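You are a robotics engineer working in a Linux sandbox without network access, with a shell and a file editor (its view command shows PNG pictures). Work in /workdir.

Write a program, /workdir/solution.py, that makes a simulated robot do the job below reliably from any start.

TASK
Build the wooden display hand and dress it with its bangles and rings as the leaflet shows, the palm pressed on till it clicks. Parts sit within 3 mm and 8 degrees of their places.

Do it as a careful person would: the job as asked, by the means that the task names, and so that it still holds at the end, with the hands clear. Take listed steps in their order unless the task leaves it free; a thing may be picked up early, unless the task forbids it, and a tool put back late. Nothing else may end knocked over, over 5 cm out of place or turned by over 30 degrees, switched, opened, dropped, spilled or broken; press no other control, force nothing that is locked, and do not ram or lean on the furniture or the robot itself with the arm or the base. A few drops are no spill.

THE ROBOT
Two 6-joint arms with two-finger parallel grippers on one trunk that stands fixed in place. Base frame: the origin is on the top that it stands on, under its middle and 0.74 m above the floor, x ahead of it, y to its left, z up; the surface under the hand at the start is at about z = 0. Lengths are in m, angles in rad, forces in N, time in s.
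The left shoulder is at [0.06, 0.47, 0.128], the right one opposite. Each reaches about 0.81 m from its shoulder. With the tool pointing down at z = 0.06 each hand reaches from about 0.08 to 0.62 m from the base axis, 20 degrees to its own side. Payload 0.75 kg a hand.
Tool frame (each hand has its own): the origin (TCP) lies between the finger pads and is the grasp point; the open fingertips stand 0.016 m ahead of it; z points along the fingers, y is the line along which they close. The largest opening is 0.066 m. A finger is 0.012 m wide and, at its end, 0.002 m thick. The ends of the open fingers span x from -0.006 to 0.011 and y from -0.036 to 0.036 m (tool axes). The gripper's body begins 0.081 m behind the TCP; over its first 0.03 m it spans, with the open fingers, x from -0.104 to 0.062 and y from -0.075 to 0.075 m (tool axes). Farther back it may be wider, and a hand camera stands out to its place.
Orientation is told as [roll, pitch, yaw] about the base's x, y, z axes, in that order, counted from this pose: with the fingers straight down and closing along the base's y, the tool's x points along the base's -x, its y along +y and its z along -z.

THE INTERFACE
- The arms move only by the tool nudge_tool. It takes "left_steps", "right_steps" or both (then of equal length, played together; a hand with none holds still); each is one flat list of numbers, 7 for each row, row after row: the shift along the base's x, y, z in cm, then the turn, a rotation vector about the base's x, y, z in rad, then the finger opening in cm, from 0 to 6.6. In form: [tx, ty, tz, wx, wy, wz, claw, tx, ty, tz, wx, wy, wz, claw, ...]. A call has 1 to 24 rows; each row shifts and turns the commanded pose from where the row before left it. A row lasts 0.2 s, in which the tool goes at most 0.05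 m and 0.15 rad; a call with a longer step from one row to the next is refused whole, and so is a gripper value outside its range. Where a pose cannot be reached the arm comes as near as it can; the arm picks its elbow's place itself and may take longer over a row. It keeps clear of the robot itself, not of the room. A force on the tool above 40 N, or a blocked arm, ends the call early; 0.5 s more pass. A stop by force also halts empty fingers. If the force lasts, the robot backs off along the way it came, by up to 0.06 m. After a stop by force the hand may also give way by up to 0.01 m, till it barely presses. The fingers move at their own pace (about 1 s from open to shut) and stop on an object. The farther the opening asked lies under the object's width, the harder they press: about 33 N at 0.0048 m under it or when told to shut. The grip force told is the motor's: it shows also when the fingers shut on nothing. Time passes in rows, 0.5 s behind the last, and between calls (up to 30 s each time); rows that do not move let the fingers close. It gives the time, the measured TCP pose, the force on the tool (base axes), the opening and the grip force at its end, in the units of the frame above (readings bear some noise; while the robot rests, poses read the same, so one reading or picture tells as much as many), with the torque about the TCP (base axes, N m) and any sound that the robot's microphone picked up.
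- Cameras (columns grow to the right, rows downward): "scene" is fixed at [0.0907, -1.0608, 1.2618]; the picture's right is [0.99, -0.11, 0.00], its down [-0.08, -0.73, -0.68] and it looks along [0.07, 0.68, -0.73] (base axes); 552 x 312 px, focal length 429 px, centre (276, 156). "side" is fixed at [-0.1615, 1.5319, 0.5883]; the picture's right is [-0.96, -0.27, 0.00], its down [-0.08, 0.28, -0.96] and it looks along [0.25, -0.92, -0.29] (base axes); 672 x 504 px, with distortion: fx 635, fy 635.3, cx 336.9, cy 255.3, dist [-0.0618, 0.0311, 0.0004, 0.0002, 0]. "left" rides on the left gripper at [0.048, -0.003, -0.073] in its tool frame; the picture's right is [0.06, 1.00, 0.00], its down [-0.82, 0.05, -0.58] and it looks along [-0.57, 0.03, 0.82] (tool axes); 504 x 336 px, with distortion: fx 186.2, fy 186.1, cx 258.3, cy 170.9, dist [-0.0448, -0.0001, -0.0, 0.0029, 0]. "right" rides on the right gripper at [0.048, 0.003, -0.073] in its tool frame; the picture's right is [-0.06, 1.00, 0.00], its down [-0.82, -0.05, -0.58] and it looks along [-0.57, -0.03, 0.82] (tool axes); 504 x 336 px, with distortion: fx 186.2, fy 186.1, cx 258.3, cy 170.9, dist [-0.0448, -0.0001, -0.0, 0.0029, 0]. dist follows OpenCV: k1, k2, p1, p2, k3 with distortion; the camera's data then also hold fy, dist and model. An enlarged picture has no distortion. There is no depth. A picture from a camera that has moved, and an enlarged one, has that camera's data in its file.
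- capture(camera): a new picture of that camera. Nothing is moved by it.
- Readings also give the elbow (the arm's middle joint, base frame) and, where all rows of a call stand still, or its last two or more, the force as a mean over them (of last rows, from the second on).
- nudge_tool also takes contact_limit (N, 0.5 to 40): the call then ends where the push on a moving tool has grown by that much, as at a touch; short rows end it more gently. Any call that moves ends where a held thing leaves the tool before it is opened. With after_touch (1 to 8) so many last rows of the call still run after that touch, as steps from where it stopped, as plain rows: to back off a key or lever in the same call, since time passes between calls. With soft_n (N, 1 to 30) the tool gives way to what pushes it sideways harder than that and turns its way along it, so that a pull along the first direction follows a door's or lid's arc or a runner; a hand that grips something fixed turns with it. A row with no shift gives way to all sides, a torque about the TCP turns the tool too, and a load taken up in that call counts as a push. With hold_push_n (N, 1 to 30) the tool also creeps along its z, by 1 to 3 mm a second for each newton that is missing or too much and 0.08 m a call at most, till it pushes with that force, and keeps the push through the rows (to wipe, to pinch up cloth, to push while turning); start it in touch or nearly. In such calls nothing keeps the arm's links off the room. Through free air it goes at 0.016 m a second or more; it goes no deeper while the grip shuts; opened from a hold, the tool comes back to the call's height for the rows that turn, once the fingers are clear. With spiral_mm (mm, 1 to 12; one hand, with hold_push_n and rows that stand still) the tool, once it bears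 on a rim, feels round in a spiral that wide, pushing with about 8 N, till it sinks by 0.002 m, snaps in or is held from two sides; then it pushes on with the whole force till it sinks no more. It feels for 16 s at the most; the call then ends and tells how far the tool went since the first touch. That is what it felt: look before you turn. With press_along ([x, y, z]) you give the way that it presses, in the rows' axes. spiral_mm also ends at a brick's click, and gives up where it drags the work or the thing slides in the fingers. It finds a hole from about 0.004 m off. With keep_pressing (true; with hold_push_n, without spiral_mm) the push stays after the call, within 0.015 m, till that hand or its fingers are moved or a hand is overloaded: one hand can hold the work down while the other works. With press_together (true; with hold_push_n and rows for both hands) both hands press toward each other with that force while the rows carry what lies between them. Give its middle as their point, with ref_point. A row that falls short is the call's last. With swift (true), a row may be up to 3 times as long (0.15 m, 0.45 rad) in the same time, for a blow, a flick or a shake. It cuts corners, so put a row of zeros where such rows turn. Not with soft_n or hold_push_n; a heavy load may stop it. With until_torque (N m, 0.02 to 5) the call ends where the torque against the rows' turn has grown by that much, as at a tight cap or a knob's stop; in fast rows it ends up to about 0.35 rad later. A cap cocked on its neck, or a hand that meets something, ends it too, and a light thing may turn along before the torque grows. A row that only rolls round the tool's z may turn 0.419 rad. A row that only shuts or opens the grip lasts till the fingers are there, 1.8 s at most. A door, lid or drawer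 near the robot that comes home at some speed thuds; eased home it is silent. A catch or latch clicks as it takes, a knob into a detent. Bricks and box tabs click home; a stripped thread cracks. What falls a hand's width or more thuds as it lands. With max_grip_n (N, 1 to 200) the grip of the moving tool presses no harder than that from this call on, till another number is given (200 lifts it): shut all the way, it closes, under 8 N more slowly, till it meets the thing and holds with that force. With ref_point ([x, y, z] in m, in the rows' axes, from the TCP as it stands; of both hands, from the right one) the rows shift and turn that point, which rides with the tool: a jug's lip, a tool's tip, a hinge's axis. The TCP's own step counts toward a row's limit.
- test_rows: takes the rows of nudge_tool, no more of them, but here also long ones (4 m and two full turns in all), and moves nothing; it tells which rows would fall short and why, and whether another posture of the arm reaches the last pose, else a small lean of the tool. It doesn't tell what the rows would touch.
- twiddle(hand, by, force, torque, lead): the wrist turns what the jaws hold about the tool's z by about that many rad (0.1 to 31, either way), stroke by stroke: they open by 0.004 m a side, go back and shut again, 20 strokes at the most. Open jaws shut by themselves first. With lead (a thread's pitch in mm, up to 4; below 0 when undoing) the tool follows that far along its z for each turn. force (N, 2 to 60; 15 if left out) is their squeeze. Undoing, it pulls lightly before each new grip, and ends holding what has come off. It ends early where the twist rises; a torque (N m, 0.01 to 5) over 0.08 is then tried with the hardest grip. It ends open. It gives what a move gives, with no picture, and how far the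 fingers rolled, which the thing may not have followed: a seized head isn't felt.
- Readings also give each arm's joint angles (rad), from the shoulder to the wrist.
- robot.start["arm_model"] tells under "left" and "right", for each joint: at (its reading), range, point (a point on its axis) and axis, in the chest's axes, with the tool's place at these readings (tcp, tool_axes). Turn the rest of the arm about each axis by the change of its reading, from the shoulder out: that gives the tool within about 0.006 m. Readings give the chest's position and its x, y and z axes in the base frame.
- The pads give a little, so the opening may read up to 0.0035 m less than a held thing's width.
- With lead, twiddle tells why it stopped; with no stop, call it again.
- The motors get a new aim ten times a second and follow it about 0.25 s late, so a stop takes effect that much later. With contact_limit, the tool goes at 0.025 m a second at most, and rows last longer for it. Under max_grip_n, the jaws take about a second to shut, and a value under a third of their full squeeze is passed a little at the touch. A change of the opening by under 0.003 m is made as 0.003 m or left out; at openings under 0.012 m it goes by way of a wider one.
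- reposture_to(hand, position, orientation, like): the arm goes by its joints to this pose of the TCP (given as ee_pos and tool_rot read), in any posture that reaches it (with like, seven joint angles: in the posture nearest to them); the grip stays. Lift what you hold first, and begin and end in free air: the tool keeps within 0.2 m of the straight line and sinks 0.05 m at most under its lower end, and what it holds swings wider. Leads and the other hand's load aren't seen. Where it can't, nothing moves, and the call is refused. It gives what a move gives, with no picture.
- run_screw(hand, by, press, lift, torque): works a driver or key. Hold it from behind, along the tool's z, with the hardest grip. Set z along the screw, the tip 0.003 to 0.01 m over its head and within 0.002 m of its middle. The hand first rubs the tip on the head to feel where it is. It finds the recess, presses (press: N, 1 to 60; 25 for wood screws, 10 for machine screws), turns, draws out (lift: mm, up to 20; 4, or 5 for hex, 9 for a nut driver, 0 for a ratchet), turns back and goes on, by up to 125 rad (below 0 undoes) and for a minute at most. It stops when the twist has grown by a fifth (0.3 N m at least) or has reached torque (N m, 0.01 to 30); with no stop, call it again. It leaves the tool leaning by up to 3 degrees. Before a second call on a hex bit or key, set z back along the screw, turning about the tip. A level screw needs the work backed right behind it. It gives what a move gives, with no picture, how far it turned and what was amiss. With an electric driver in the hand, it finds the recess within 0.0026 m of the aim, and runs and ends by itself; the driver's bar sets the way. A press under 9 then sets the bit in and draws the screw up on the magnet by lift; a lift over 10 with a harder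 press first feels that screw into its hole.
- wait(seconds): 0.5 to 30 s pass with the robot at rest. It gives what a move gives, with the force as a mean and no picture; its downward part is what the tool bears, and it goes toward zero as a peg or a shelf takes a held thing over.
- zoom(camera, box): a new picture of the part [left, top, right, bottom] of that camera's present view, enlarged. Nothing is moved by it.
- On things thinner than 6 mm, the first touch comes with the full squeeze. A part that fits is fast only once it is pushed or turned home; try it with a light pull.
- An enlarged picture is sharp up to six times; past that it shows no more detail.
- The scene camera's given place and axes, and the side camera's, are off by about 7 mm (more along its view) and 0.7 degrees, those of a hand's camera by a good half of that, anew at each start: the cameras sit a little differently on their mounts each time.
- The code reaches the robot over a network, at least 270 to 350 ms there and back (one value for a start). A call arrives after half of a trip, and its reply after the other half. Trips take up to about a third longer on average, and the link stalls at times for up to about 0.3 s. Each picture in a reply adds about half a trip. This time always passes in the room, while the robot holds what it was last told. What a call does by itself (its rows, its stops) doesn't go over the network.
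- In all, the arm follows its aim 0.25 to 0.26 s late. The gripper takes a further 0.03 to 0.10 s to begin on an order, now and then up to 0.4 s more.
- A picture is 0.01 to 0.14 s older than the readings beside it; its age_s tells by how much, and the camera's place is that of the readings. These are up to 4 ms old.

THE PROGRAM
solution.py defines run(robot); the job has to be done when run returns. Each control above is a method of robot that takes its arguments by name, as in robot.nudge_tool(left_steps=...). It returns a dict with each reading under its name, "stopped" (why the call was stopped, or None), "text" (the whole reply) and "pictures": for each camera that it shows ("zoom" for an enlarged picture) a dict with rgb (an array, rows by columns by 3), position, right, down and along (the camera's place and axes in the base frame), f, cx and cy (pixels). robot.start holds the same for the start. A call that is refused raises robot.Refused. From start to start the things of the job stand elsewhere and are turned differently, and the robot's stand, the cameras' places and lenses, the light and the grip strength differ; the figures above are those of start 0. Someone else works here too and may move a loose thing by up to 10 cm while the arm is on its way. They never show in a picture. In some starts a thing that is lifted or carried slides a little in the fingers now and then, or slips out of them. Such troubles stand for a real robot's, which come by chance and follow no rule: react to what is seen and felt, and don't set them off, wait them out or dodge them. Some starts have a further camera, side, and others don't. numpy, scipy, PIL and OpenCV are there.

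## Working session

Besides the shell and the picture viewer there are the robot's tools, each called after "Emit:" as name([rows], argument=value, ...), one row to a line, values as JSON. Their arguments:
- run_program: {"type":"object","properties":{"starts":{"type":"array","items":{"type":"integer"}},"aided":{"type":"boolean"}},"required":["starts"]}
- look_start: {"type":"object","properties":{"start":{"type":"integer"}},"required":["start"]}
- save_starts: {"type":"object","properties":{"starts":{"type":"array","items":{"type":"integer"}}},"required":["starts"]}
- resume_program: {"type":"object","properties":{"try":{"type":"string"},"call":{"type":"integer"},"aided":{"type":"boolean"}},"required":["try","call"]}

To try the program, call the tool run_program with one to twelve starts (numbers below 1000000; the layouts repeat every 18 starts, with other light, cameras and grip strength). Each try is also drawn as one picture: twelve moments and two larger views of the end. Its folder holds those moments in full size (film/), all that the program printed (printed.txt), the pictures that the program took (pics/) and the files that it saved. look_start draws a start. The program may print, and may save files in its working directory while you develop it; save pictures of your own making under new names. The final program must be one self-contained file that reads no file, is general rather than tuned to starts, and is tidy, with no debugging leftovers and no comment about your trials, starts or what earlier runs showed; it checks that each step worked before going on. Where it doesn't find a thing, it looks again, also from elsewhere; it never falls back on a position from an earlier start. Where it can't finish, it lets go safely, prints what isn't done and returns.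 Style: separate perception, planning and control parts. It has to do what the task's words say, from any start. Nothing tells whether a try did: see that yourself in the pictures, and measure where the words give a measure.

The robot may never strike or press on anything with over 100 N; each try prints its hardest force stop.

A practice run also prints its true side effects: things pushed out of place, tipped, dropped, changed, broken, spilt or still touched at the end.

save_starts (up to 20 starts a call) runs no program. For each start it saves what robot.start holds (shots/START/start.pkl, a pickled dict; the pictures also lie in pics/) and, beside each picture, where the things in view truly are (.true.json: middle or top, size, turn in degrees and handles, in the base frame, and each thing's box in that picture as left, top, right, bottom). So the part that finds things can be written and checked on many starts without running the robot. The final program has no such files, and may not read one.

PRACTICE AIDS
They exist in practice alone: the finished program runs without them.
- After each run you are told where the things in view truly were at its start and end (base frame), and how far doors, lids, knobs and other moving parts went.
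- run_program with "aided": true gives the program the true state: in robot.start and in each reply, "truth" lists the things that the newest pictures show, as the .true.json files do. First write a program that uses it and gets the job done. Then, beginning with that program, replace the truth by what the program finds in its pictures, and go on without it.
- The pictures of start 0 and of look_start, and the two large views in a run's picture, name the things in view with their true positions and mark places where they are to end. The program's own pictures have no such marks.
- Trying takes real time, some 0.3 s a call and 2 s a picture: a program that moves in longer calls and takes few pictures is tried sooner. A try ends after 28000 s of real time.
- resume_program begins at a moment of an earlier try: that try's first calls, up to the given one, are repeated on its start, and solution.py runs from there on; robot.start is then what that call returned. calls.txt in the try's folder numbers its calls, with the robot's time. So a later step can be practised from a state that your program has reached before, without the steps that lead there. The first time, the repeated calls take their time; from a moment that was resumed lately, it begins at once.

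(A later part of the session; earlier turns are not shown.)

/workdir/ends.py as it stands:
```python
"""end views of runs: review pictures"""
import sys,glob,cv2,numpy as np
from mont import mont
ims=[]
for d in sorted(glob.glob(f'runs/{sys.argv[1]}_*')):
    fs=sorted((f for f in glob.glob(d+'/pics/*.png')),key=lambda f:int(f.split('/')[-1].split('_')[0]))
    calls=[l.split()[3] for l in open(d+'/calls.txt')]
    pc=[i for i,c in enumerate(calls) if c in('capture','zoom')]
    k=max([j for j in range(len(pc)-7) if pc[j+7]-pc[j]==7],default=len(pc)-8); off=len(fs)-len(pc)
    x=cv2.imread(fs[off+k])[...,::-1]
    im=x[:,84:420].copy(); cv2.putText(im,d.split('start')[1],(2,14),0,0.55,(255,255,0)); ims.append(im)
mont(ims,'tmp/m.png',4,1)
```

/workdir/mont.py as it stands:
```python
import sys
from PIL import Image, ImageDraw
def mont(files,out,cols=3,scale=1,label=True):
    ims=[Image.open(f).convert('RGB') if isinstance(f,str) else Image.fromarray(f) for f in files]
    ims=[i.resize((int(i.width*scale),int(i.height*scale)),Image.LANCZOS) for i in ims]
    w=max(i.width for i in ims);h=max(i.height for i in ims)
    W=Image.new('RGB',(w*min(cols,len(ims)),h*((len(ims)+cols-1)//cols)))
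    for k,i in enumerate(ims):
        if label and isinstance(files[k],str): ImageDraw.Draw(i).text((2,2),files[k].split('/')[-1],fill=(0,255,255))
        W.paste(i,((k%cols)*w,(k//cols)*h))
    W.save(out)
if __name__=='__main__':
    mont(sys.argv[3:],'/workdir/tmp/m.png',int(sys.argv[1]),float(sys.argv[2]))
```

Emit:
run_program(starts=[540,541,542,548,549,550,551,552,553,555,558,559], aided=false)

```text
start 540: the program ran to its end; ended at 887 s after 576 calls; force stops 0; side effects: none; picture: runs/069_start540/film.png
truly, at the start (base frame, m): display foot middle [0.314, 0.021, 0.06], turned 60.0 degrees; wooden wrist middle [0.111, 0.251, 0.038], turned -161.0 degrees; resin bangle middle [0.403, -0.148, 0.008], turned -28.0 degrees; resin bangle middle [0.165, -0.046, 0.008], turned 79.0 degrees; resin bangle middle [0.2, -0.257, 0.008], turned -170.0 degrees; wooden thumb middle [0.072, 0.034, 0.032], turned 154.0 degrees; medium wooden finger middle [0.255, 0.349, 0.049], turned -62.0 degrees; long wooden finger middle [0.295, 0.273, 0.056], turned -62.0 degrees; medium wooden finger middle [0.335, 0.197, 0.049], turned -62.0 degrees; short wooden finger middle [0.275, 0.311, 0.041], turned -62.0 degrees; band ring middle [0.243, 0.245, 0.023], turned -62.0 degrees; band ring middle [0.276, 0.184, 0.023], turned -62.0 degrees; band ring middle [0.21, 0.307, 0.023], turned -62.0 degrees; wooden palm middle [0.36, -0.349, 0.015], turned 178.0 degrees; leaflet middle [0.506, 0.338, 0.133], turned -90.0 degrees; peg board middle [0.265, 0.257, 0.012], turned -62.0 degrees
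truly, at the end (base frame, m): display foot middle [0.301, 0.028, 0.06], turned 139.0 degrees; wooden wrist middle [0.302, 0.028, 0.058], turned -134.0 degrees; resin bangle middle [0.302, 0.029, 0.028], turned 51.0 degrees; resin bangle middle [0.301, 0.028, 0.043], turned 86.0 degrees; resin bangle middle [0.301, 0.029, 0.058], turned -61.0 degrees; wooden thumb middle [0.356, -0.021, 0.172], turned 12.0 degrees; medium wooden finger middle [0.327, 0.005, 0.211], turned -149.0 degrees; long wooden finger middle [0.31, 0.02, 0.221], turned -24.0 degrees; medium wooden finger middle [0.293, 0.035, 0.211], turned -115.0 degrees; short wooden finger middle [0.276, 0.051, 0.2], turned -109.0 degrees; band ring middle [0.327, 0.004, 0.189], turned -106.0 degrees; band ring middle [0.293, 0.036, 0.189], turned -15.0 degrees; band ring middle [0.293, 0.036, 0.198], turned -56.0 degrees; wooden palm middle [0.312, 0.018, 0.141], turned 139.0 degrees; leaflet middle [0.506, 0.338, 0.133], turned -90.0 degrees; peg board middle [0.264, 0.259, 0.012], turned -62.0 degrees
The display hand is built and dressed.

start 541: the program ran to its end; ended at 984 s after 638 calls; force stops 0; side effects: none; picture: runs/069_start541/film.png
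truly, at the start (base frame, m): display foot middle [0.351, 0.036, 0.06], turned 15.0 degrees; wooden wrist middle [0.184, -0.035, 0.038], turned -27.0 degrees; resin bangle middle [0.181, -0.344, 0.008], turned 95.0 degrees; resin bangle middle [0.182, -0.195, 0.008], turned -2.0 degrees; resin bangle middle [0.566, -0.181, 0.008], turned -139.0 degrees; wooden thumb middle [0.396, 0.196, 0.032], turned 31.0 degrees; medium wooden finger middle [0.275, 0.348, 0.049], turned -73.0 degrees; long wooden finger middle [0.3, 0.266, 0.056], turned -73.0 degrees; medium wooden finger middle [0.325, 0.183, 0.049], turned -73.0 degrees; short wooden finger middle [0.288, 0.307, 0.041], turned -73.0 degrees; band ring middle [0.244, 0.249, 0.023], turned -73.0 degrees; band ring middle [0.264, 0.182, 0.023], turned -73.0 degrees; band ring middle [0.224, 0.316, 0.023], turned -73.0 degrees; wooden palm middle [0.381, -0.105, 0.015], turned -14.0 degrees; peg board middle [0.268, 0.256, 0.012], turned -73.0 degrees; leaflet middle [0.584, 0.372, 0.133], turned -97.0 degrees
truly, at the end (base frame, m): display foot middle [0.351, 0.027, 0.06], turned 90.0 degrees; wooden wrist middle [0.352, 0.026, 0.058], turned -13.0 degrees; resin bangle middle [0.351, 0.028, 0.028], turned -162.0 degrees; resin bangle middle [0.353, 0.026, 0.043], turned 45.0 degrees; resin bangle middle [0.353, 0.027, 0.058], turned -107.0 degrees; wooden thumb middle [0.35, -0.047, 0.172], turned 70.0 degrees; medium wooden finger middle [0.351, -0.008, 0.211], turned -71.0 degrees; long wooden finger middle [0.351, 0.015, 0.221], turned -91.0 degrees; medium wooden finger middle [0.352, 0.038, 0.211], turned -73.0 degrees; short wooden finger middle [0.352, 0.061, 0.2], turned -164.0 degrees; band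 ring middle [0.351, -0.008, 0.189], turned -58.0 degrees; band ring middle [0.352, 0.038, 0.19], turned -154.0 degrees; band ring middle [0.352, 0.038, 0.199], turned -16.0 degrees; wooden palm middle [0.351, 0.013, 0.141], turned 89.0 degrees; peg board middle [0.269, 0.258, 0.012], turned -73.0 degrees; leaflet middle [0.584, 0.372, 0.133], turned -97.0 degrees
The display hand is built and dressed.

start 542: the program ran to its end; ended at 1049 s after 654 calls; force stops 0; side effects: none; picture: runs/069_start542/film.png
truly, at the start (base frame, m): display foot middle [0.25, -0.135, 0.06], turned 120.0 degrees; wooden wrist middle [0.421, 0.023, 0.038], turned -9.0 degrees; resin bangle middle [0.271, -0.339, 0.008], turned 88.0 degrees; resin bangle middle [0.152, -0.315, 0.008], turned 41.0 degrees; resin bangle middle [0.24, -0.496, 0.008], turned -83.0 degrees; wooden thumb middle [0.333, -0.008, 0.032], turned 85.0 degrees; medium wooden finger middle [0.241, 0.212, 0.049], turned -82.0 degrees; long wooden finger middle [0.253, 0.127, 0.056], turned -82.0 degrees; medium wooden finger middle [0.265, 0.041, 0.049], turned -82.0 degrees; short wooden finger middle [0.247, 0.169, 0.041], turned -82.0 degrees; band ring middle [0.195, 0.118, 0.023], turned -82.0 degrees; band ring middle [0.204, 0.049, 0.023], turned -82.0 degrees; band ring middle [0.185, 0.188, 0.023], turned -82.0 degrees; wooden palm middle [0.535, -0.2, 0.015], turned 92.0 degrees; peg board middle [0.22, 0.122, 0.012], turned -82.0 degrees; leaflet middle [0.616, 0.178, 0.133], turned -97.0 degrees
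truly, at the end (base frame, m): display foot middle [0.235, -0.083, 0.06], turned 75.0 degrees; wooden wrist middle [0.235, -0.084, 0.058], turned -52.0 degrees; resin bangle middle [0.236, -0.085, 0.028], turned 97.0 degrees; resin bangle middle [0.234, -0.083, 0.043], turned 47.0 degrees; resin bangle middle [0.236, -0.083, 0.058], turned 52.0 degrees; wooden thumb middle [0.214, -0.153, 0.172], turned -30.0 degrees; medium wooden finger middle [0.225, -0.116, 0.211], turned -9.0 degrees; long wooden finger middle [0.232, -0.094, 0.221], turned 160.0 degrees; medium wooden finger middle [0.239, -0.072, 0.211], turned -67.0 degrees; short wooden finger middle [0.246, -0.05, 0.2], turned -88.0 degrees; band ring middle [0.225, -0.117, 0.189], turned -97.0 degrees; band ring middle [0.239, -0.072, 0.189], turned -23.0 degrees; band ring middle [0.239, -0.072, 0.198], turned -29.0 degrees; wooden palm middle [0.231, -0.096, 0.141], turned 73.0 degrees; peg board middle [0.219, 0.125, 0.012], turned -82.0 degrees
The display hand is built and dressed.

start 548: the program ran to its end; ended at 883 s after 577 calls; force stops 0; side effects: none; picture: runs/069_start548/film.png
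truly, at the start (base frame, m): display foot middle [0.272, -0.022, 0.06], turned 114.0 degrees; wooden wrist middle [0.139, -0.184, 0.038], turned 77.0 degrees; resin bangle middle [0.231, -0.367, 0.008], turned -142.0 degrees; resin bangle middle [0.368, -0.48, 0.008], turned -122.0 degrees; resin bangle middle [0.49, -0.232, 0.008], turned -73.0 degrees; wooden thumb middle [0.407, 0.013, 0.032], turned -65.0 degrees; medium wooden finger middle [0.262, 0.271, 0.049], turned -110.0 degrees; long wooden finger middle [0.233, 0.19, 0.056], turned -110.0 degrees; medium wooden finger middle [0.205, 0.109, 0.049], turned -110.0 degrees; short wooden finger middle [0.248, 0.231, 0.041], turned -110.0 degrees; band ring middle [0.178, 0.21, 0.023], turned -110.0 degrees; band ring middle [0.154, 0.144, 0.023], turned -110.0 degrees; band ring middle [0.201, 0.276, 0.023], turned -110.0 degrees; wooden palm middle [0.341, -0.218, 0.015], turned -160.0 degrees; peg board middle [0.202, 0.202, 0.012], turned -110.0 degrees; leaflet middle [0.57, 0.189, 0.133], turned -88.0 degrees
truly, at the end (base frame, m): display foot middle [0.272, -0.022, 0.06], turned 114.0 degrees; wooden wrist middle [0.272, -0.022, 0.058], turned 69.0 degrees; resin bangle middle [0.271, -0.023, 0.028], turned -71.0 degrees; resin bangle middle [0.271, -0.022, 0.043], turned 23.0 degrees; resin bangle middle [0.271, -0.021, 0.058], turned -21.0 degrees; wooden thumb middle [0.302, -0.089, 0.172], turned -141.0 degrees; medium wooden finger middle [0.286, -0.054, 0.211], turned -94.0 degrees; long wooden finger middle [0.277, -0.033, 0.221], turned -154.0 degrees; medium wooden finger middle [0.268, -0.012, 0.211], turned -68.0 degrees; short wooden finger middle [0.258, 0.009, 0.2], turned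 -75.0 degrees; band ring middle [0.286, -0.055, 0.189], turned -82.0 degrees; band ring middle [0.268, -0.011, 0.189], turned -58.0 degrees; band ring middle [0.268, -0.012, 0.198], turned -84.0 degrees; wooden palm middle [0.278, -0.035, 0.141], turned 114.0 degrees; peg board middle [0.203, 0.202, 0.012], turned -109.0 degrees; necklace case middle [0.61, -0.49, 0.053], turned -87.0 degrees
The display hand is built and dressed.

start 549: the program ran to its end; ended at 1022 s after 631 calls; force stops 0; side effects: none; picture: runs/069_start549/film.png
truly, at the start (base frame, m): display foot middle [0.442, -0.006, 0.06], turned 18.0 degrees; wooden wrist middle [0.122, -0.28, 0.038], turned -91.0 degrees; resin bangle middle [0.248, -0.396, 0.008], turned 40.0 degrees; resin bangle middle [0.282, -0.238, 0.008], turned 174.0 degrees; resin bangle middle [0.476, -0.311, 0.008], turned 141.0 degrees; wooden thumb middle [0.385, 0.131, 0.032], turned 44.0 degrees; medium wooden finger middle [0.284, 0.339, 0.049], turned -92.0 degrees; long wooden finger middle [0.281, 0.253, 0.056], turned -92.0 degrees; medium wooden finger middle [0.278, 0.167, 0.049], turned -92.0 degrees; short wooden finger middle [0.282, 0.296, 0.041], turned -92.0 degrees; band ring middle [0.222, 0.255, 0.023], turned -92.0 degrees; band ring middle [0.22, 0.185, 0.023], turned -92.0 degrees; band ring middle [0.224, 0.325, 0.023], turned -92.0 degrees; wooden palm middle [0.256, -0.032, 0.015], turned 45.0 degrees; leaflet middle [0.537, 0.369, 0.133], turned -89.0 degrees; peg board middle [0.247, 0.254, 0.012], turned -92.0 degrees
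truly, at the end (base frame, m): display foot middle [0.432, -0.002, 0.06], turned 92.0 degrees; wooden wrist middle [0.432, -0.001, 0.058], turned 135.0 degrees; resin bangle middle [0.431, -0.001, 0.028], turned 147.0 degrees; resin bangle middle [0.432, -0.002, 0.043], turned -110.0 degrees; resin bangle middle [0.433, -0.001, 0.058], turned -174.0 degrees; wooden thumb middle [0.435, -0.075, 0.172], turned -8.0 degrees; medium wooden finger middle [0.434, -0.036, 0.211], turned -6.0 degrees; long wooden finger middle [0.433, -0.013, 0.221], turned 159.0 degrees; medium wooden finger middle [0.432, 0.01, 0.211], turned -23.0 degrees; short wooden finger middle [0.431, 0.033, 0.2], turned 102.0 degrees; band ring middle [0.434, -0.036, 0.189], turned -74.0 degrees; band ring middle [0.433, 0.01, 0.189], turned -20.0 degrees; band ring middle [0.432, 0.009, 0.198], turned 141.0 degrees; wooden palm middle [0.433, -0.016, 0.141], turned 92.0 degrees; leaflet middle [0.537, 0.369, 0.133], turned -89.0 degrees; peg board middle [0.248, 0.253, 0.012], turned -92.0 degrees
Fitting the green bangle: the green bangle is not where it was.
The display hand is built and dressed.

start 550: the program ran to its end; ended at 1025 s after 651 calls; force stops 1, the hardest at 40 N; side effects: none; picture: runs/069_start550/film.png
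truly, at the start (base frame, m): display foot middle [0.251, -0.08, 0.06], turned -135.0 degrees; wooden wrist middle [0.286, -0.235, 0.038], turned -128.0 degrees; resin bangle middle [0.192, -0.26, 0.008], turned -171.0 degrees; resin bangle middle [0.089, -0.322, 0.008], turned 12.0 degrees; resin bangle middle [0.472, -0.236, 0.008], turned 11.0 degrees; wooden thumb middle [0.287, 0.093, 0.032], turned -119.0 degrees; medium wooden finger middle [0.207, 0.265, 0.049], turned -125.0 degrees; long wooden finger middle [0.157, 0.194, 0.056], turned -125.0 degrees; medium wooden finger middle [0.108, 0.123, 0.049], turned -125.0 degrees; short wooden finger middle [0.182, 0.229, 0.041], turned -125.0 degrees; band ring middle [0.109, 0.228, 0.023], turned -125.0 degrees; band ring middle [0.069, 0.17, 0.023], turned -125.0 degrees; band ring middle [0.149, 0.285, 0.023], turned -125.0 degrees; wooden palm middle [0.263, -0.387, 0.015], turned -159.0 degrees; leaflet middle [0.527, 0.105, 0.133], turned -83.0 degrees; peg board middle [0.13, 0.213, 0.012], turned -125.0 degrees
truly, at the end (base frame, m): display foot middle [0.197, -0.005, 0.06], turned 114.0 degrees; wooden wrist middle [0.198, -0.005, 0.058], turned -102.0 degrees; resin bangle middle [0.198, -0.005, 0.028], turned -83.0 degrees; resin bangle middle [0.197, -0.006, 0.043], turned 158.0 degrees; resin bangle middle [0.197, -0.006, 0.058], turned 98.0 degrees; wooden thumb middle [0.224, -0.073, 0.172], turned 132.0 degrees; medium wooden finger middle [0.21, -0.037, 0.211], turned -97.0 degrees; long wooden finger middle [0.202, -0.016, 0.221], turned -154.0 degrees; medium wooden finger middle [0.193, 0.006, 0.211], turned -70.0 degrees; short wooden finger middle [0.185, 0.027, 0.2], turned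 160.0 degrees; band ring middle [0.21, -0.037, 0.189], turned -113.0 degrees; band ring middle [0.193, 0.006, 0.189], turned -153.0 degrees; band ring middle [0.194, 0.005, 0.198], turned -130.0 degrees; wooden palm middle [0.203, -0.018, 0.141], turned 111.0 degrees; peg board middle [0.131, 0.213, 0.012], turned -125.0 degrees; necklace case middle [0.61, -0.49, 0.053], turned -87.0 degrees
Moving the foot: the right arm was stopped in row 6 (right hand): the force on the tool passed its limit at 40 N (the readings are from after the stop); the commanded pose is now the measured one.
The display hand is built and dressed.

start 551: the program ran to its end; ended at 1010 s after 627 calls; force stops 0; side effects: none; picture: runs/069_start551/film.png
truly, at the start (base frame, m): display foot middle [0.404, -0.096, 0.06], turned -102.0 degrees; wooden wrist middle [0.136, -0.321, 0.038], turned -14.0 degrees; resin bangle middle [0.218, -0.495, 0.008], turned -50.0 degrees; resin bangle middle [0.376, -0.364, 0.008], turned 121.0 degrees; resin bangle middle [0.342, -0.506, 0.008], turned 85.0 degrees; wooden thumb middle [0.207, -0.041, 0.032], turned 71.0 degrees; medium wooden finger middle [0.213, 0.24, 0.049], turned -61.0 degrees; long wooden finger middle [0.255, 0.165, 0.056], turned -61.0 degrees; medium wooden finger middle [0.297, 0.09, 0.049], turned -61.0 degrees; short wooden finger middle [0.234, 0.202, 0.041], turned -61.0 degrees; band ring middle [0.204, 0.136, 0.023], turned -61.0 degrees; band ring middle [0.238, 0.075, 0.023], turned -61.0 degrees; wooden palm middle [0.211, -0.191, 0.015], turned 40.0 degrees; peg board middle [0.226, 0.149, 0.012], turned -61.0 degrees; leaflet middle [0.594, 0.243, 0.133], turned -107.0 degrees
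truly, at the end (base frame, m): display foot middle [0.336, -0.052, 0.06], turned 148.0 degrees; wooden wrist middle [0.337, -0.051, 0.058], turned -118.0 degrees; resin bangle middle [0.335, -0.051, 0.028], turned -165.0 degrees; resin bangle middle [0.337, -0.051, 0.043], turned -88.0 degrees; resin bangle middle [0.337, -0.051, 0.058], turned 25.0 degrees; wooden thumb middle [0.397, -0.093, 0.172], turned 62.0 degrees; medium wooden finger middle [0.365, -0.071, 0.211], turned -171.0 degrees; long wooden finger middle [0.345, -0.058, 0.221], turned -141.0 degrees; medium wooden finger middle [0.326, -0.046, 0.211], turned -27.0 degrees; short wooden finger middle [0.307, -0.033, 0.2], turned -79.0 degrees; band ring middle [0.365, -0.072, 0.189], turned -18.0 degrees; band ring middle [0.325, -0.045, 0.189], turned -141.0 degrees; band ring middle [0.326, -0.046, 0.198], turned 85.0 degrees; wooden palm middle [0.347, -0.06, 0.141], turned 146.0 degrees; peg board middle [0.225, 0.15, 0.012], turned -61.0 degrees; leaflet middle [0.594, 0.243, 0.133], turned -107.0 degrees
The display hand is built and dressed.

start 552: the program ran to its end; ended at 939 s after 592 calls; force stops 0; side effects: none; picture: runs/069_start552/film.png
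truly, at the start (base frame, m): display foot middle [0.386, 0.025, 0.06], turned 146.0 degrees; wooden wrist middle [0.313, -0.143, 0.038], turned -3.0 degrees; resin bangle middle [0.279, -0.337, 0.008], turned -93.0 degrees; resin bangle middle [0.042, -0.278, 0.008], turned -100.0 degrees; resin bangle middle [0.463, -0.163, 0.008], turned -96.0 degrees; wooden thumb middle [0.205, 0.249, 0.032], turned 60.0 degrees; medium wooden finger middle [0.339, 0.372, 0.049], turned -73.0 degrees; long wooden finger middle [0.364, 0.29, 0.056], turned -73.0 degrees; medium wooden finger middle [0.388, 0.207, 0.049], turned -73.0 degrees; short wooden finger middle [0.351, 0.331, 0.041], turned -73.0 degrees; band ring middle [0.307, 0.273, 0.023], turned -73.0 degrees; band ring middle [0.327, 0.206, 0.023], turned -73.0 degrees; band ring middle [0.287, 0.34, 0.023], turned -73.0 degrees; wooden palm middle [0.14, -0.104, 0.015], turned -150.0 degrees; necklace case middle [0.66, -0.44, 0.053], turned -87.0 degrees; necklace case middle [0.66, -0.44, 0.018], turned -94.0 degrees
truly, at the end (base frame, m): display foot middle [0.272, 0.055, 0.06], turned 166.0 degrees; wooden wrist middle [0.272, 0.057, 0.058], turned 70.0 degrees; resin bangle middle [0.273, 0.057, 0.028], turned -170.0 degrees; resin bangle middle [0.272, 0.056, 0.043], turned 112.0 degrees; resin bangle middle [0.273, 0.057, 0.058], turned -120.0 degrees; wooden thumb middle [0.343, 0.035, 0.172], turned 20.0 degrees; medium wooden finger middle [0.305, 0.046, 0.211], turned -146.0 degrees; long wooden finger middle [0.283, 0.052, 0.221], turned -21.0 degrees; medium wooden finger middle [0.261, 0.058, 0.211], turned -23.0 degrees; short wooden finger middle [0.239, 0.065, 0.2], turned -116.0 degrees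; band ring middle [0.306, 0.045, 0.189], turned -60.0 degrees; band ring middle [0.262, 0.059, 0.189], turned 0.0 degrees; band ring middle [0.262, 0.058, 0.198], turned -60.0 degrees; wooden palm middle [0.286, 0.051, 0.141], turned 164.0 degrees; peg board middle [0.331, 0.281, 0.012], turned -73.0 degrees; leaflet middle [0.564, 0.403, 0.133], turned -100.0 degrees
Moving the foot: the left arm was stopped in row 4 (left hand): the held thing left the tool; the commanded pose is now the measured one.
The display hand is built and dressed.

start 553: the program ran to its end; ended at 1010 s after 655 calls; force stops 0; side effects: none; picture: runs/069_start553/film.png
truly, at the start (base frame, m): display foot middle [0.219, -0.151, 0.06], turned 1.0 degrees; wooden wrist middle [0.404, -0.333, 0.038], turned 21.0 degrees; resin bangle middle [0.286, -0.348, 0.008], turned 167.0 degrees; resin bangle middle [0.426, -0.04, 0.008], turned 63.0 degrees; resin bangle middle [0.413, -0.438, 0.008], turned 59.0 degrees; wooden thumb middle [0.256, 0.3, 0.009], turned 168.0 degrees; medium wooden finger middle [0.24, 0.243, 0.049], turned -102.0 degrees; long wooden finger middle [0.222, 0.159, 0.056], turned -102.0 degrees; medium wooden finger middle [0.205, 0.074, 0.049], turned -102.0 degrees; short wooden finger middle [0.231, 0.201, 0.041], turned -102.0 degrees; band ring middle [0.165, 0.17, 0.023], turned -102.0 degrees; band ring middle [0.151, 0.102, 0.023], turned -102.0 degrees; band ring middle [0.179, 0.239, 0.023], turned -102.0 degrees; wooden palm middle [0.437, -0.21, 0.015], turned -169.0 degrees; peg board middle [0.19, 0.165, 0.012], turned -102.0 degrees; leaflet middle [0.566, 0.247, 0.133], turned -80.0 degrees
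truly, at the end (base frame, m): display foot middle [0.278, -0.103, 0.06], turned 65.0 degrees; wooden wrist middle [0.278, -0.104, 0.058], turned 65.0 degrees; resin bangle middle [0.279, -0.103, 0.028], turned 149.0 degrees; resin bangle middle [0.279, -0.103, 0.043], turned 82.0 degrees; resin bangle middle [0.278, -0.103, 0.058], turned 139.0 degrees; wooden thumb middle [0.247, -0.169, 0.172], turned 62.0 degrees; medium wooden finger middle [0.264, -0.134, 0.211], turned -2.0 degrees; long wooden finger middle [0.273, -0.114, 0.221], turned 134.0 degrees; medium wooden finger middle [0.283, -0.092, 0.211], turned -37.0 degrees; short wooden finger middle [0.293, -0.072, 0.2], turned -48.0 degrees; band ring middle [0.263, -0.134, 0.19], turned -114.0 degrees; band ring middle [0.283, -0.092, 0.189], turned -109.0 degrees; band ring middle [0.282, -0.093, 0.198], turned 113.0 degrees; wooden palm middle [0.272, -0.116, 0.141], turned 65.0 degrees; peg board middle [0.19, 0.166, 0.012], turned -102.0 degrees; leaflet middle [0.566, 0.247, 0.133], turned -80.0 degrees
The display hand is built and dressed.

start 555: the program ran to its end; ended at 574 s after 358 calls; force stops 0; side effects: none; picture: runs/069_start555/film.png
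truly, at the start (base frame, m): display foot middle [0.156, 0.036, 0.06], turned 7.0 degrees; wooden wrist middle [0.285, 0.17, 0.038], turned -175.0 degrees; resin bangle middle [0.174, -0.244, 0.008], turned 64.0 degrees; resin bangle middle [0.359, 0.009, 0.008], turned -169.0 degrees; resin bangle middle [0.433, -0.194, 0.008], turned -103.0 degrees; wooden thumb middle [0.311, 0.406, 0.032], turned 49.0 degrees; medium wooden finger middle [0.198, 0.351, 0.049], turned -87.0 degrees; long wooden finger middle [0.203, 0.265, 0.056], turned -87.0 degrees; medium wooden finger middle [0.207, 0.18, 0.049], turned -87.0 degrees; short wooden finger middle [0.2, 0.308, 0.041], turned -87.0 degrees; band ring middle [0.144, 0.262, 0.023], turned -87.0 degrees; band ring middle [0.147, 0.192, 0.023], turned -87.0 degrees; band ring middle [0.14, 0.332, 0.023], turned -87.0 degrees; wooden palm middle [0.298, -0.152, 0.015], turned 92.0 degrees; necklace case middle [0.56, -0.44, 0.053], turned -87.0 degrees; necklace case middle [0.56, -0.44, 0.018], turned -94.0 degrees
truly, at the end (base frame, m): display foot middle [0.154, 0.063, 0.06], turned -136.0 degrees; wooden wrist middle [0.154, 0.062, 0.058], turned 153.0 degrees; resin bangle middle [0.155, 0.062, 0.028], turned 20.0 degrees; resin bangle middle [0.155, 0.061, 0.043], turned -172.0 degrees; resin bangle middle [0.153, 0.061, 0.058], turned -77.0 degrees; wooden thumb middle [0.311, 0.406, 0.032], turned 49.0 degrees; medium wooden finger middle [0.198, 0.351, 0.049], turned -87.0 degrees; long wooden finger middle [0.203, 0.265, 0.056], turned -87.0 degrees; medium wooden finger middle [0.207, 0.18, 0.049], turned -87.0 degrees; short wooden finger middle [0.2, 0.308, 0.041], turned -87.0 degrees; band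 ring middle [0.144, 0.262, 0.023], turned -87.0 degrees; band ring middle [0.147, 0.192, 0.023], turned -87.0 degrees; band ring middle [0.14, 0.332, 0.023], turned -87.0 degrees; wooden palm middle [0.354, -0.271, 0.015], turned 155.0 degrees; leaflet middle [0.508, 0.328, 0.133], turned -97.0 degrees; peg board middle [0.169, 0.264, 0.012], turned -87.0 degrees
Fitting the palm: the palm cannot be seated as it is held.
Fitting the palm: the palm cannot be seated as it is held.
Fitting the palm: the palm cannot be seated as it is held.
Fitting the palm: the palm cannot be seated as it is held.
Fitting the palm: the palm cannot be seated as it is held.
Fitting the palm: the palm cannot be seated as it is held.
Fitting the palm: the palm cannot be seated as it is held.
Fitting the palm: the palm cannot be seated as it is held.
Stopping: the palm could not be fitted.
Not done: palm, thumb, index, middle, third, little, gold ring, silver ring, blue ring.

start 558: the program ran to its end; ended at 1139 s after 691 calls; force stops 0; side effects: none; picture: runs/069_start558/film.png
truly, at the start (base frame, m): display foot middle [0.314, 0.021, 0.06], turned 60.0 degrees; wooden wrist middle [0.111, 0.251, 0.038], turned -161.0 degrees; resin bangle middle [0.403, -0.148, 0.008], turned -28.0 degrees; resin bangle middle [0.165, -0.046, 0.008], turned 79.0 degrees; resin bangle middle [0.2, -0.257, 0.008], turned -170.0 degrees; wooden thumb middle [0.072, 0.034, 0.032], turned 154.0 degrees; medium wooden finger middle [0.255, 0.349, 0.049], turned -62.0 degrees; long wooden finger middle [0.295, 0.273, 0.056], turned -62.0 degrees; medium wooden finger middle [0.335, 0.197, 0.049], turned -62.0 degrees; short wooden finger middle [0.275, 0.311, 0.041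], turned -62.0 degrees; band ring middle [0.243, 0.245, 0.023], turned -62.0 degrees; band ring middle [0.276, 0.184, 0.023], turned -62.0 degrees; band ring middle [0.21, 0.307, 0.023], turned -62.0 degrees; wooden palm middle [0.36, -0.349, 0.015], turned 178.0 degrees; necklace case middle [0.56, -0.44, 0.053], turned -87.0 degrees; necklace case middle [0.56, -0.44, 0.018], turned -94.0 degrees
truly, at the end (base frame, m): display foot middle [0.361, 0.039, 0.06], turned 60.0 degrees; wooden wrist middle [0.36, 0.039, 0.058], turned -146.0 degrees; resin bangle middle [0.359, 0.038, 0.028], turned -15.0 degrees; resin bangle middle [0.361, 0.039, 0.043], turned 62.0 degrees; resin bangle middle [0.362, 0.039, 0.058], turned -118.0 degrees; wooden thumb middle [0.323, -0.024, 0.172], turned 97.0 degrees; medium wooden finger middle [0.344, 0.009, 0.211], turned -147.0 degrees; long wooden finger middle [0.355, 0.029, 0.221], turned -171.0 degrees; medium wooden finger middle [0.367, 0.049, 0.211], turned 173.0 degrees; short wooden finger middle [0.379, 0.068, 0.2], turned -163.0 degrees; band ring middle [0.343, 0.009, 0.189], turned -84.0 degrees; band ring middle [0.367, 0.049, 0.189], turned -12.0 degrees; band ring middle [0.367, 0.048, 0.198], turned 136.0 degrees; wooden palm middle [0.354, 0.027, 0.141], turned 59.0 degrees; leaflet middle [0.505, 0.338, 0.133], turned -90.0 degrees; peg board middle [0.265, 0.258, 0.012], turned -62.0 degrees
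Fitting the red bangle: the red bangle is not where it was.
The display hand is built and dressed.

start 559: the program ran to its end; ended at 993 s after 666 calls; force stops 0; side effects: none; picture: runs/069_start559/film.png
truly, at the start (base frame, m): display foot middle [0.351, 0.036, 0.06], turned 15.0 degrees; wooden wrist middle [0.184, -0.035, 0.038], turned -27.0 degrees; resin bangle middle [0.181, -0.344, 0.008], turned 95.0 degrees; resin bangle middle [0.182, -0.195, 0.008], turned -2.0 degrees; resin bangle middle [0.566, -0.181, 0.008], turned -139.0 degrees; wooden thumb middle [0.396, 0.196, 0.032], turned 31.0 degrees; medium wooden finger middle [0.275, 0.348, 0.049], turned -73.0 degrees; long wooden finger middle [0.3, 0.266, 0.056], turned -73.0 degrees; medium wooden finger middle [0.325, 0.183, 0.049], turned -73.0 degrees; short wooden finger middle [0.288, 0.307, 0.041], turned -73.0 degrees; band ring middle [0.244, 0.249, 0.023], turned -73.0 degrees; band ring middle [0.264, 0.182, 0.023], turned -73.0 degrees; band ring middle [0.223, 0.316, 0.023], turned -73.0 degrees; wooden palm middle [0.381, -0.104, 0.015], turned -14.0 degrees; leaflet middle [0.584, 0.372, 0.133], turned -97.0 degrees; peg board middle [0.268, 0.256, 0.012], turned -73.0 degrees
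truly, at the end (base frame, m): display foot middle [0.357, 0.023, 0.06], turned 73.0 degrees; wooden wrist middle [0.357, 0.022, 0.058], turned -13.0 degrees; resin bangle middle [0.357, 0.023, 0.028], turned -162.0 degrees; resin bangle middle [0.357, 0.023, 0.043], turned 30.0 degrees; resin bangle middle [0.357, 0.023, 0.058], turned -140.0 degrees; wooden thumb middle [0.333, -0.046, 0.172], turned 69.0 degrees; medium wooden finger middle [0.345, -0.009, 0.211], turned -45.0 degrees; long wooden finger middle [0.353, 0.012, 0.221], turned -85.0 degrees; medium wooden finger middle [0.361, 0.034, 0.211], turned -90.0 degrees; short wooden finger middle [0.368, 0.056, 0.2], turned 178.0 degrees; band ring middle [0.344, -0.009, 0.189], turned -75.0 degrees; band ring middle [0.361, 0.034, 0.189], turned -74.0 degrees; band ring middle [0.361, 0.035, 0.198], turned -43.0 degrees; wooden palm middle [0.352, 0.01, 0.141], turned 71.0 degrees; peg board middle [0.268, 0.256, 0.012], turned -73.0 degrees; leaflet middle [0.584, 0.372, 0.133], turned -97.0 degrees
Fitting the wrist: the left arm was stopped in row 3 (left hand): the held thing left the tool; the commanded pose is now the measured one.
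Fitting the green bangle: the green bangle is not where it was.
The display hand is built and dressed.
```

```bash
cd /workdir && cmp solution.py bak/solution069.py && echo same; ls src; wc -l src/*.py; python3 ends.py 069
```

```text
same
10_geometry.py
20_kinematics.py
30_shapes.py
35_kit.py
40_pictures.py
45_table.py
50_belief.py
55_eyes.py
57_finder.py
60_room.py
65_plans.py
70_arm.py
75_scout.py
80_work.py
90_job.py
   112 src/10_geometry.py
    65 src/20_kinematics.py
   157 src/30_shapes.py
    46 src/35_kit.py
   214 src/40_pictures.py
    73 src/45_table.py
   185 src/50_belief.py
   112 src/55_eyes.py
   242 src/57_finder.py
   167 src/60_room.py
   276 src/65_plans.py
   248 src/70_arm.py
   168 src/75_scout.py
   230 src/80_work.py
   184 src/90_job.py
  2479 total
```

```bash
cd /workdir && ls runs/069; cat ends.py; cat runs/069/*555*/printed.txt 2>/dev/null | head -80
```

```text
"""end views of runs: review pictures"""
import sys,glob,cv2,numpy as np
from mont import mont
ims=[]
for d in sorted(glob.glob(f'runs/{sys.argv[1]}_*')):
    fs=sorted((f for f in glob.glob(d+'/pics/*.png')),key=lambda f:int(f.split('/')[-1].split('_')[0]))
    calls=[l.split()[3] for l in open(d+'/calls.txt')]
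    pc=[i for i,c in enumerate(calls) if c in('capture','zoom')]
    k=max([j for j in range(len(pc)-7) if pc[j+7]-pc[j]==7],default=len(pc)-8); off=len(fs)-len(pc)
    x=cv2.imread(fs[off+k])[...,::-1]
    im=x[:,84:420].copy(); cv2.putText(im,d.split('start')[1],(2,14),0,0.55,(255,255,0)); ims.append(im)
mont(ims,'tmp/m.png',4,1)ls: cannot access 'runs/069': No such file or directory
```

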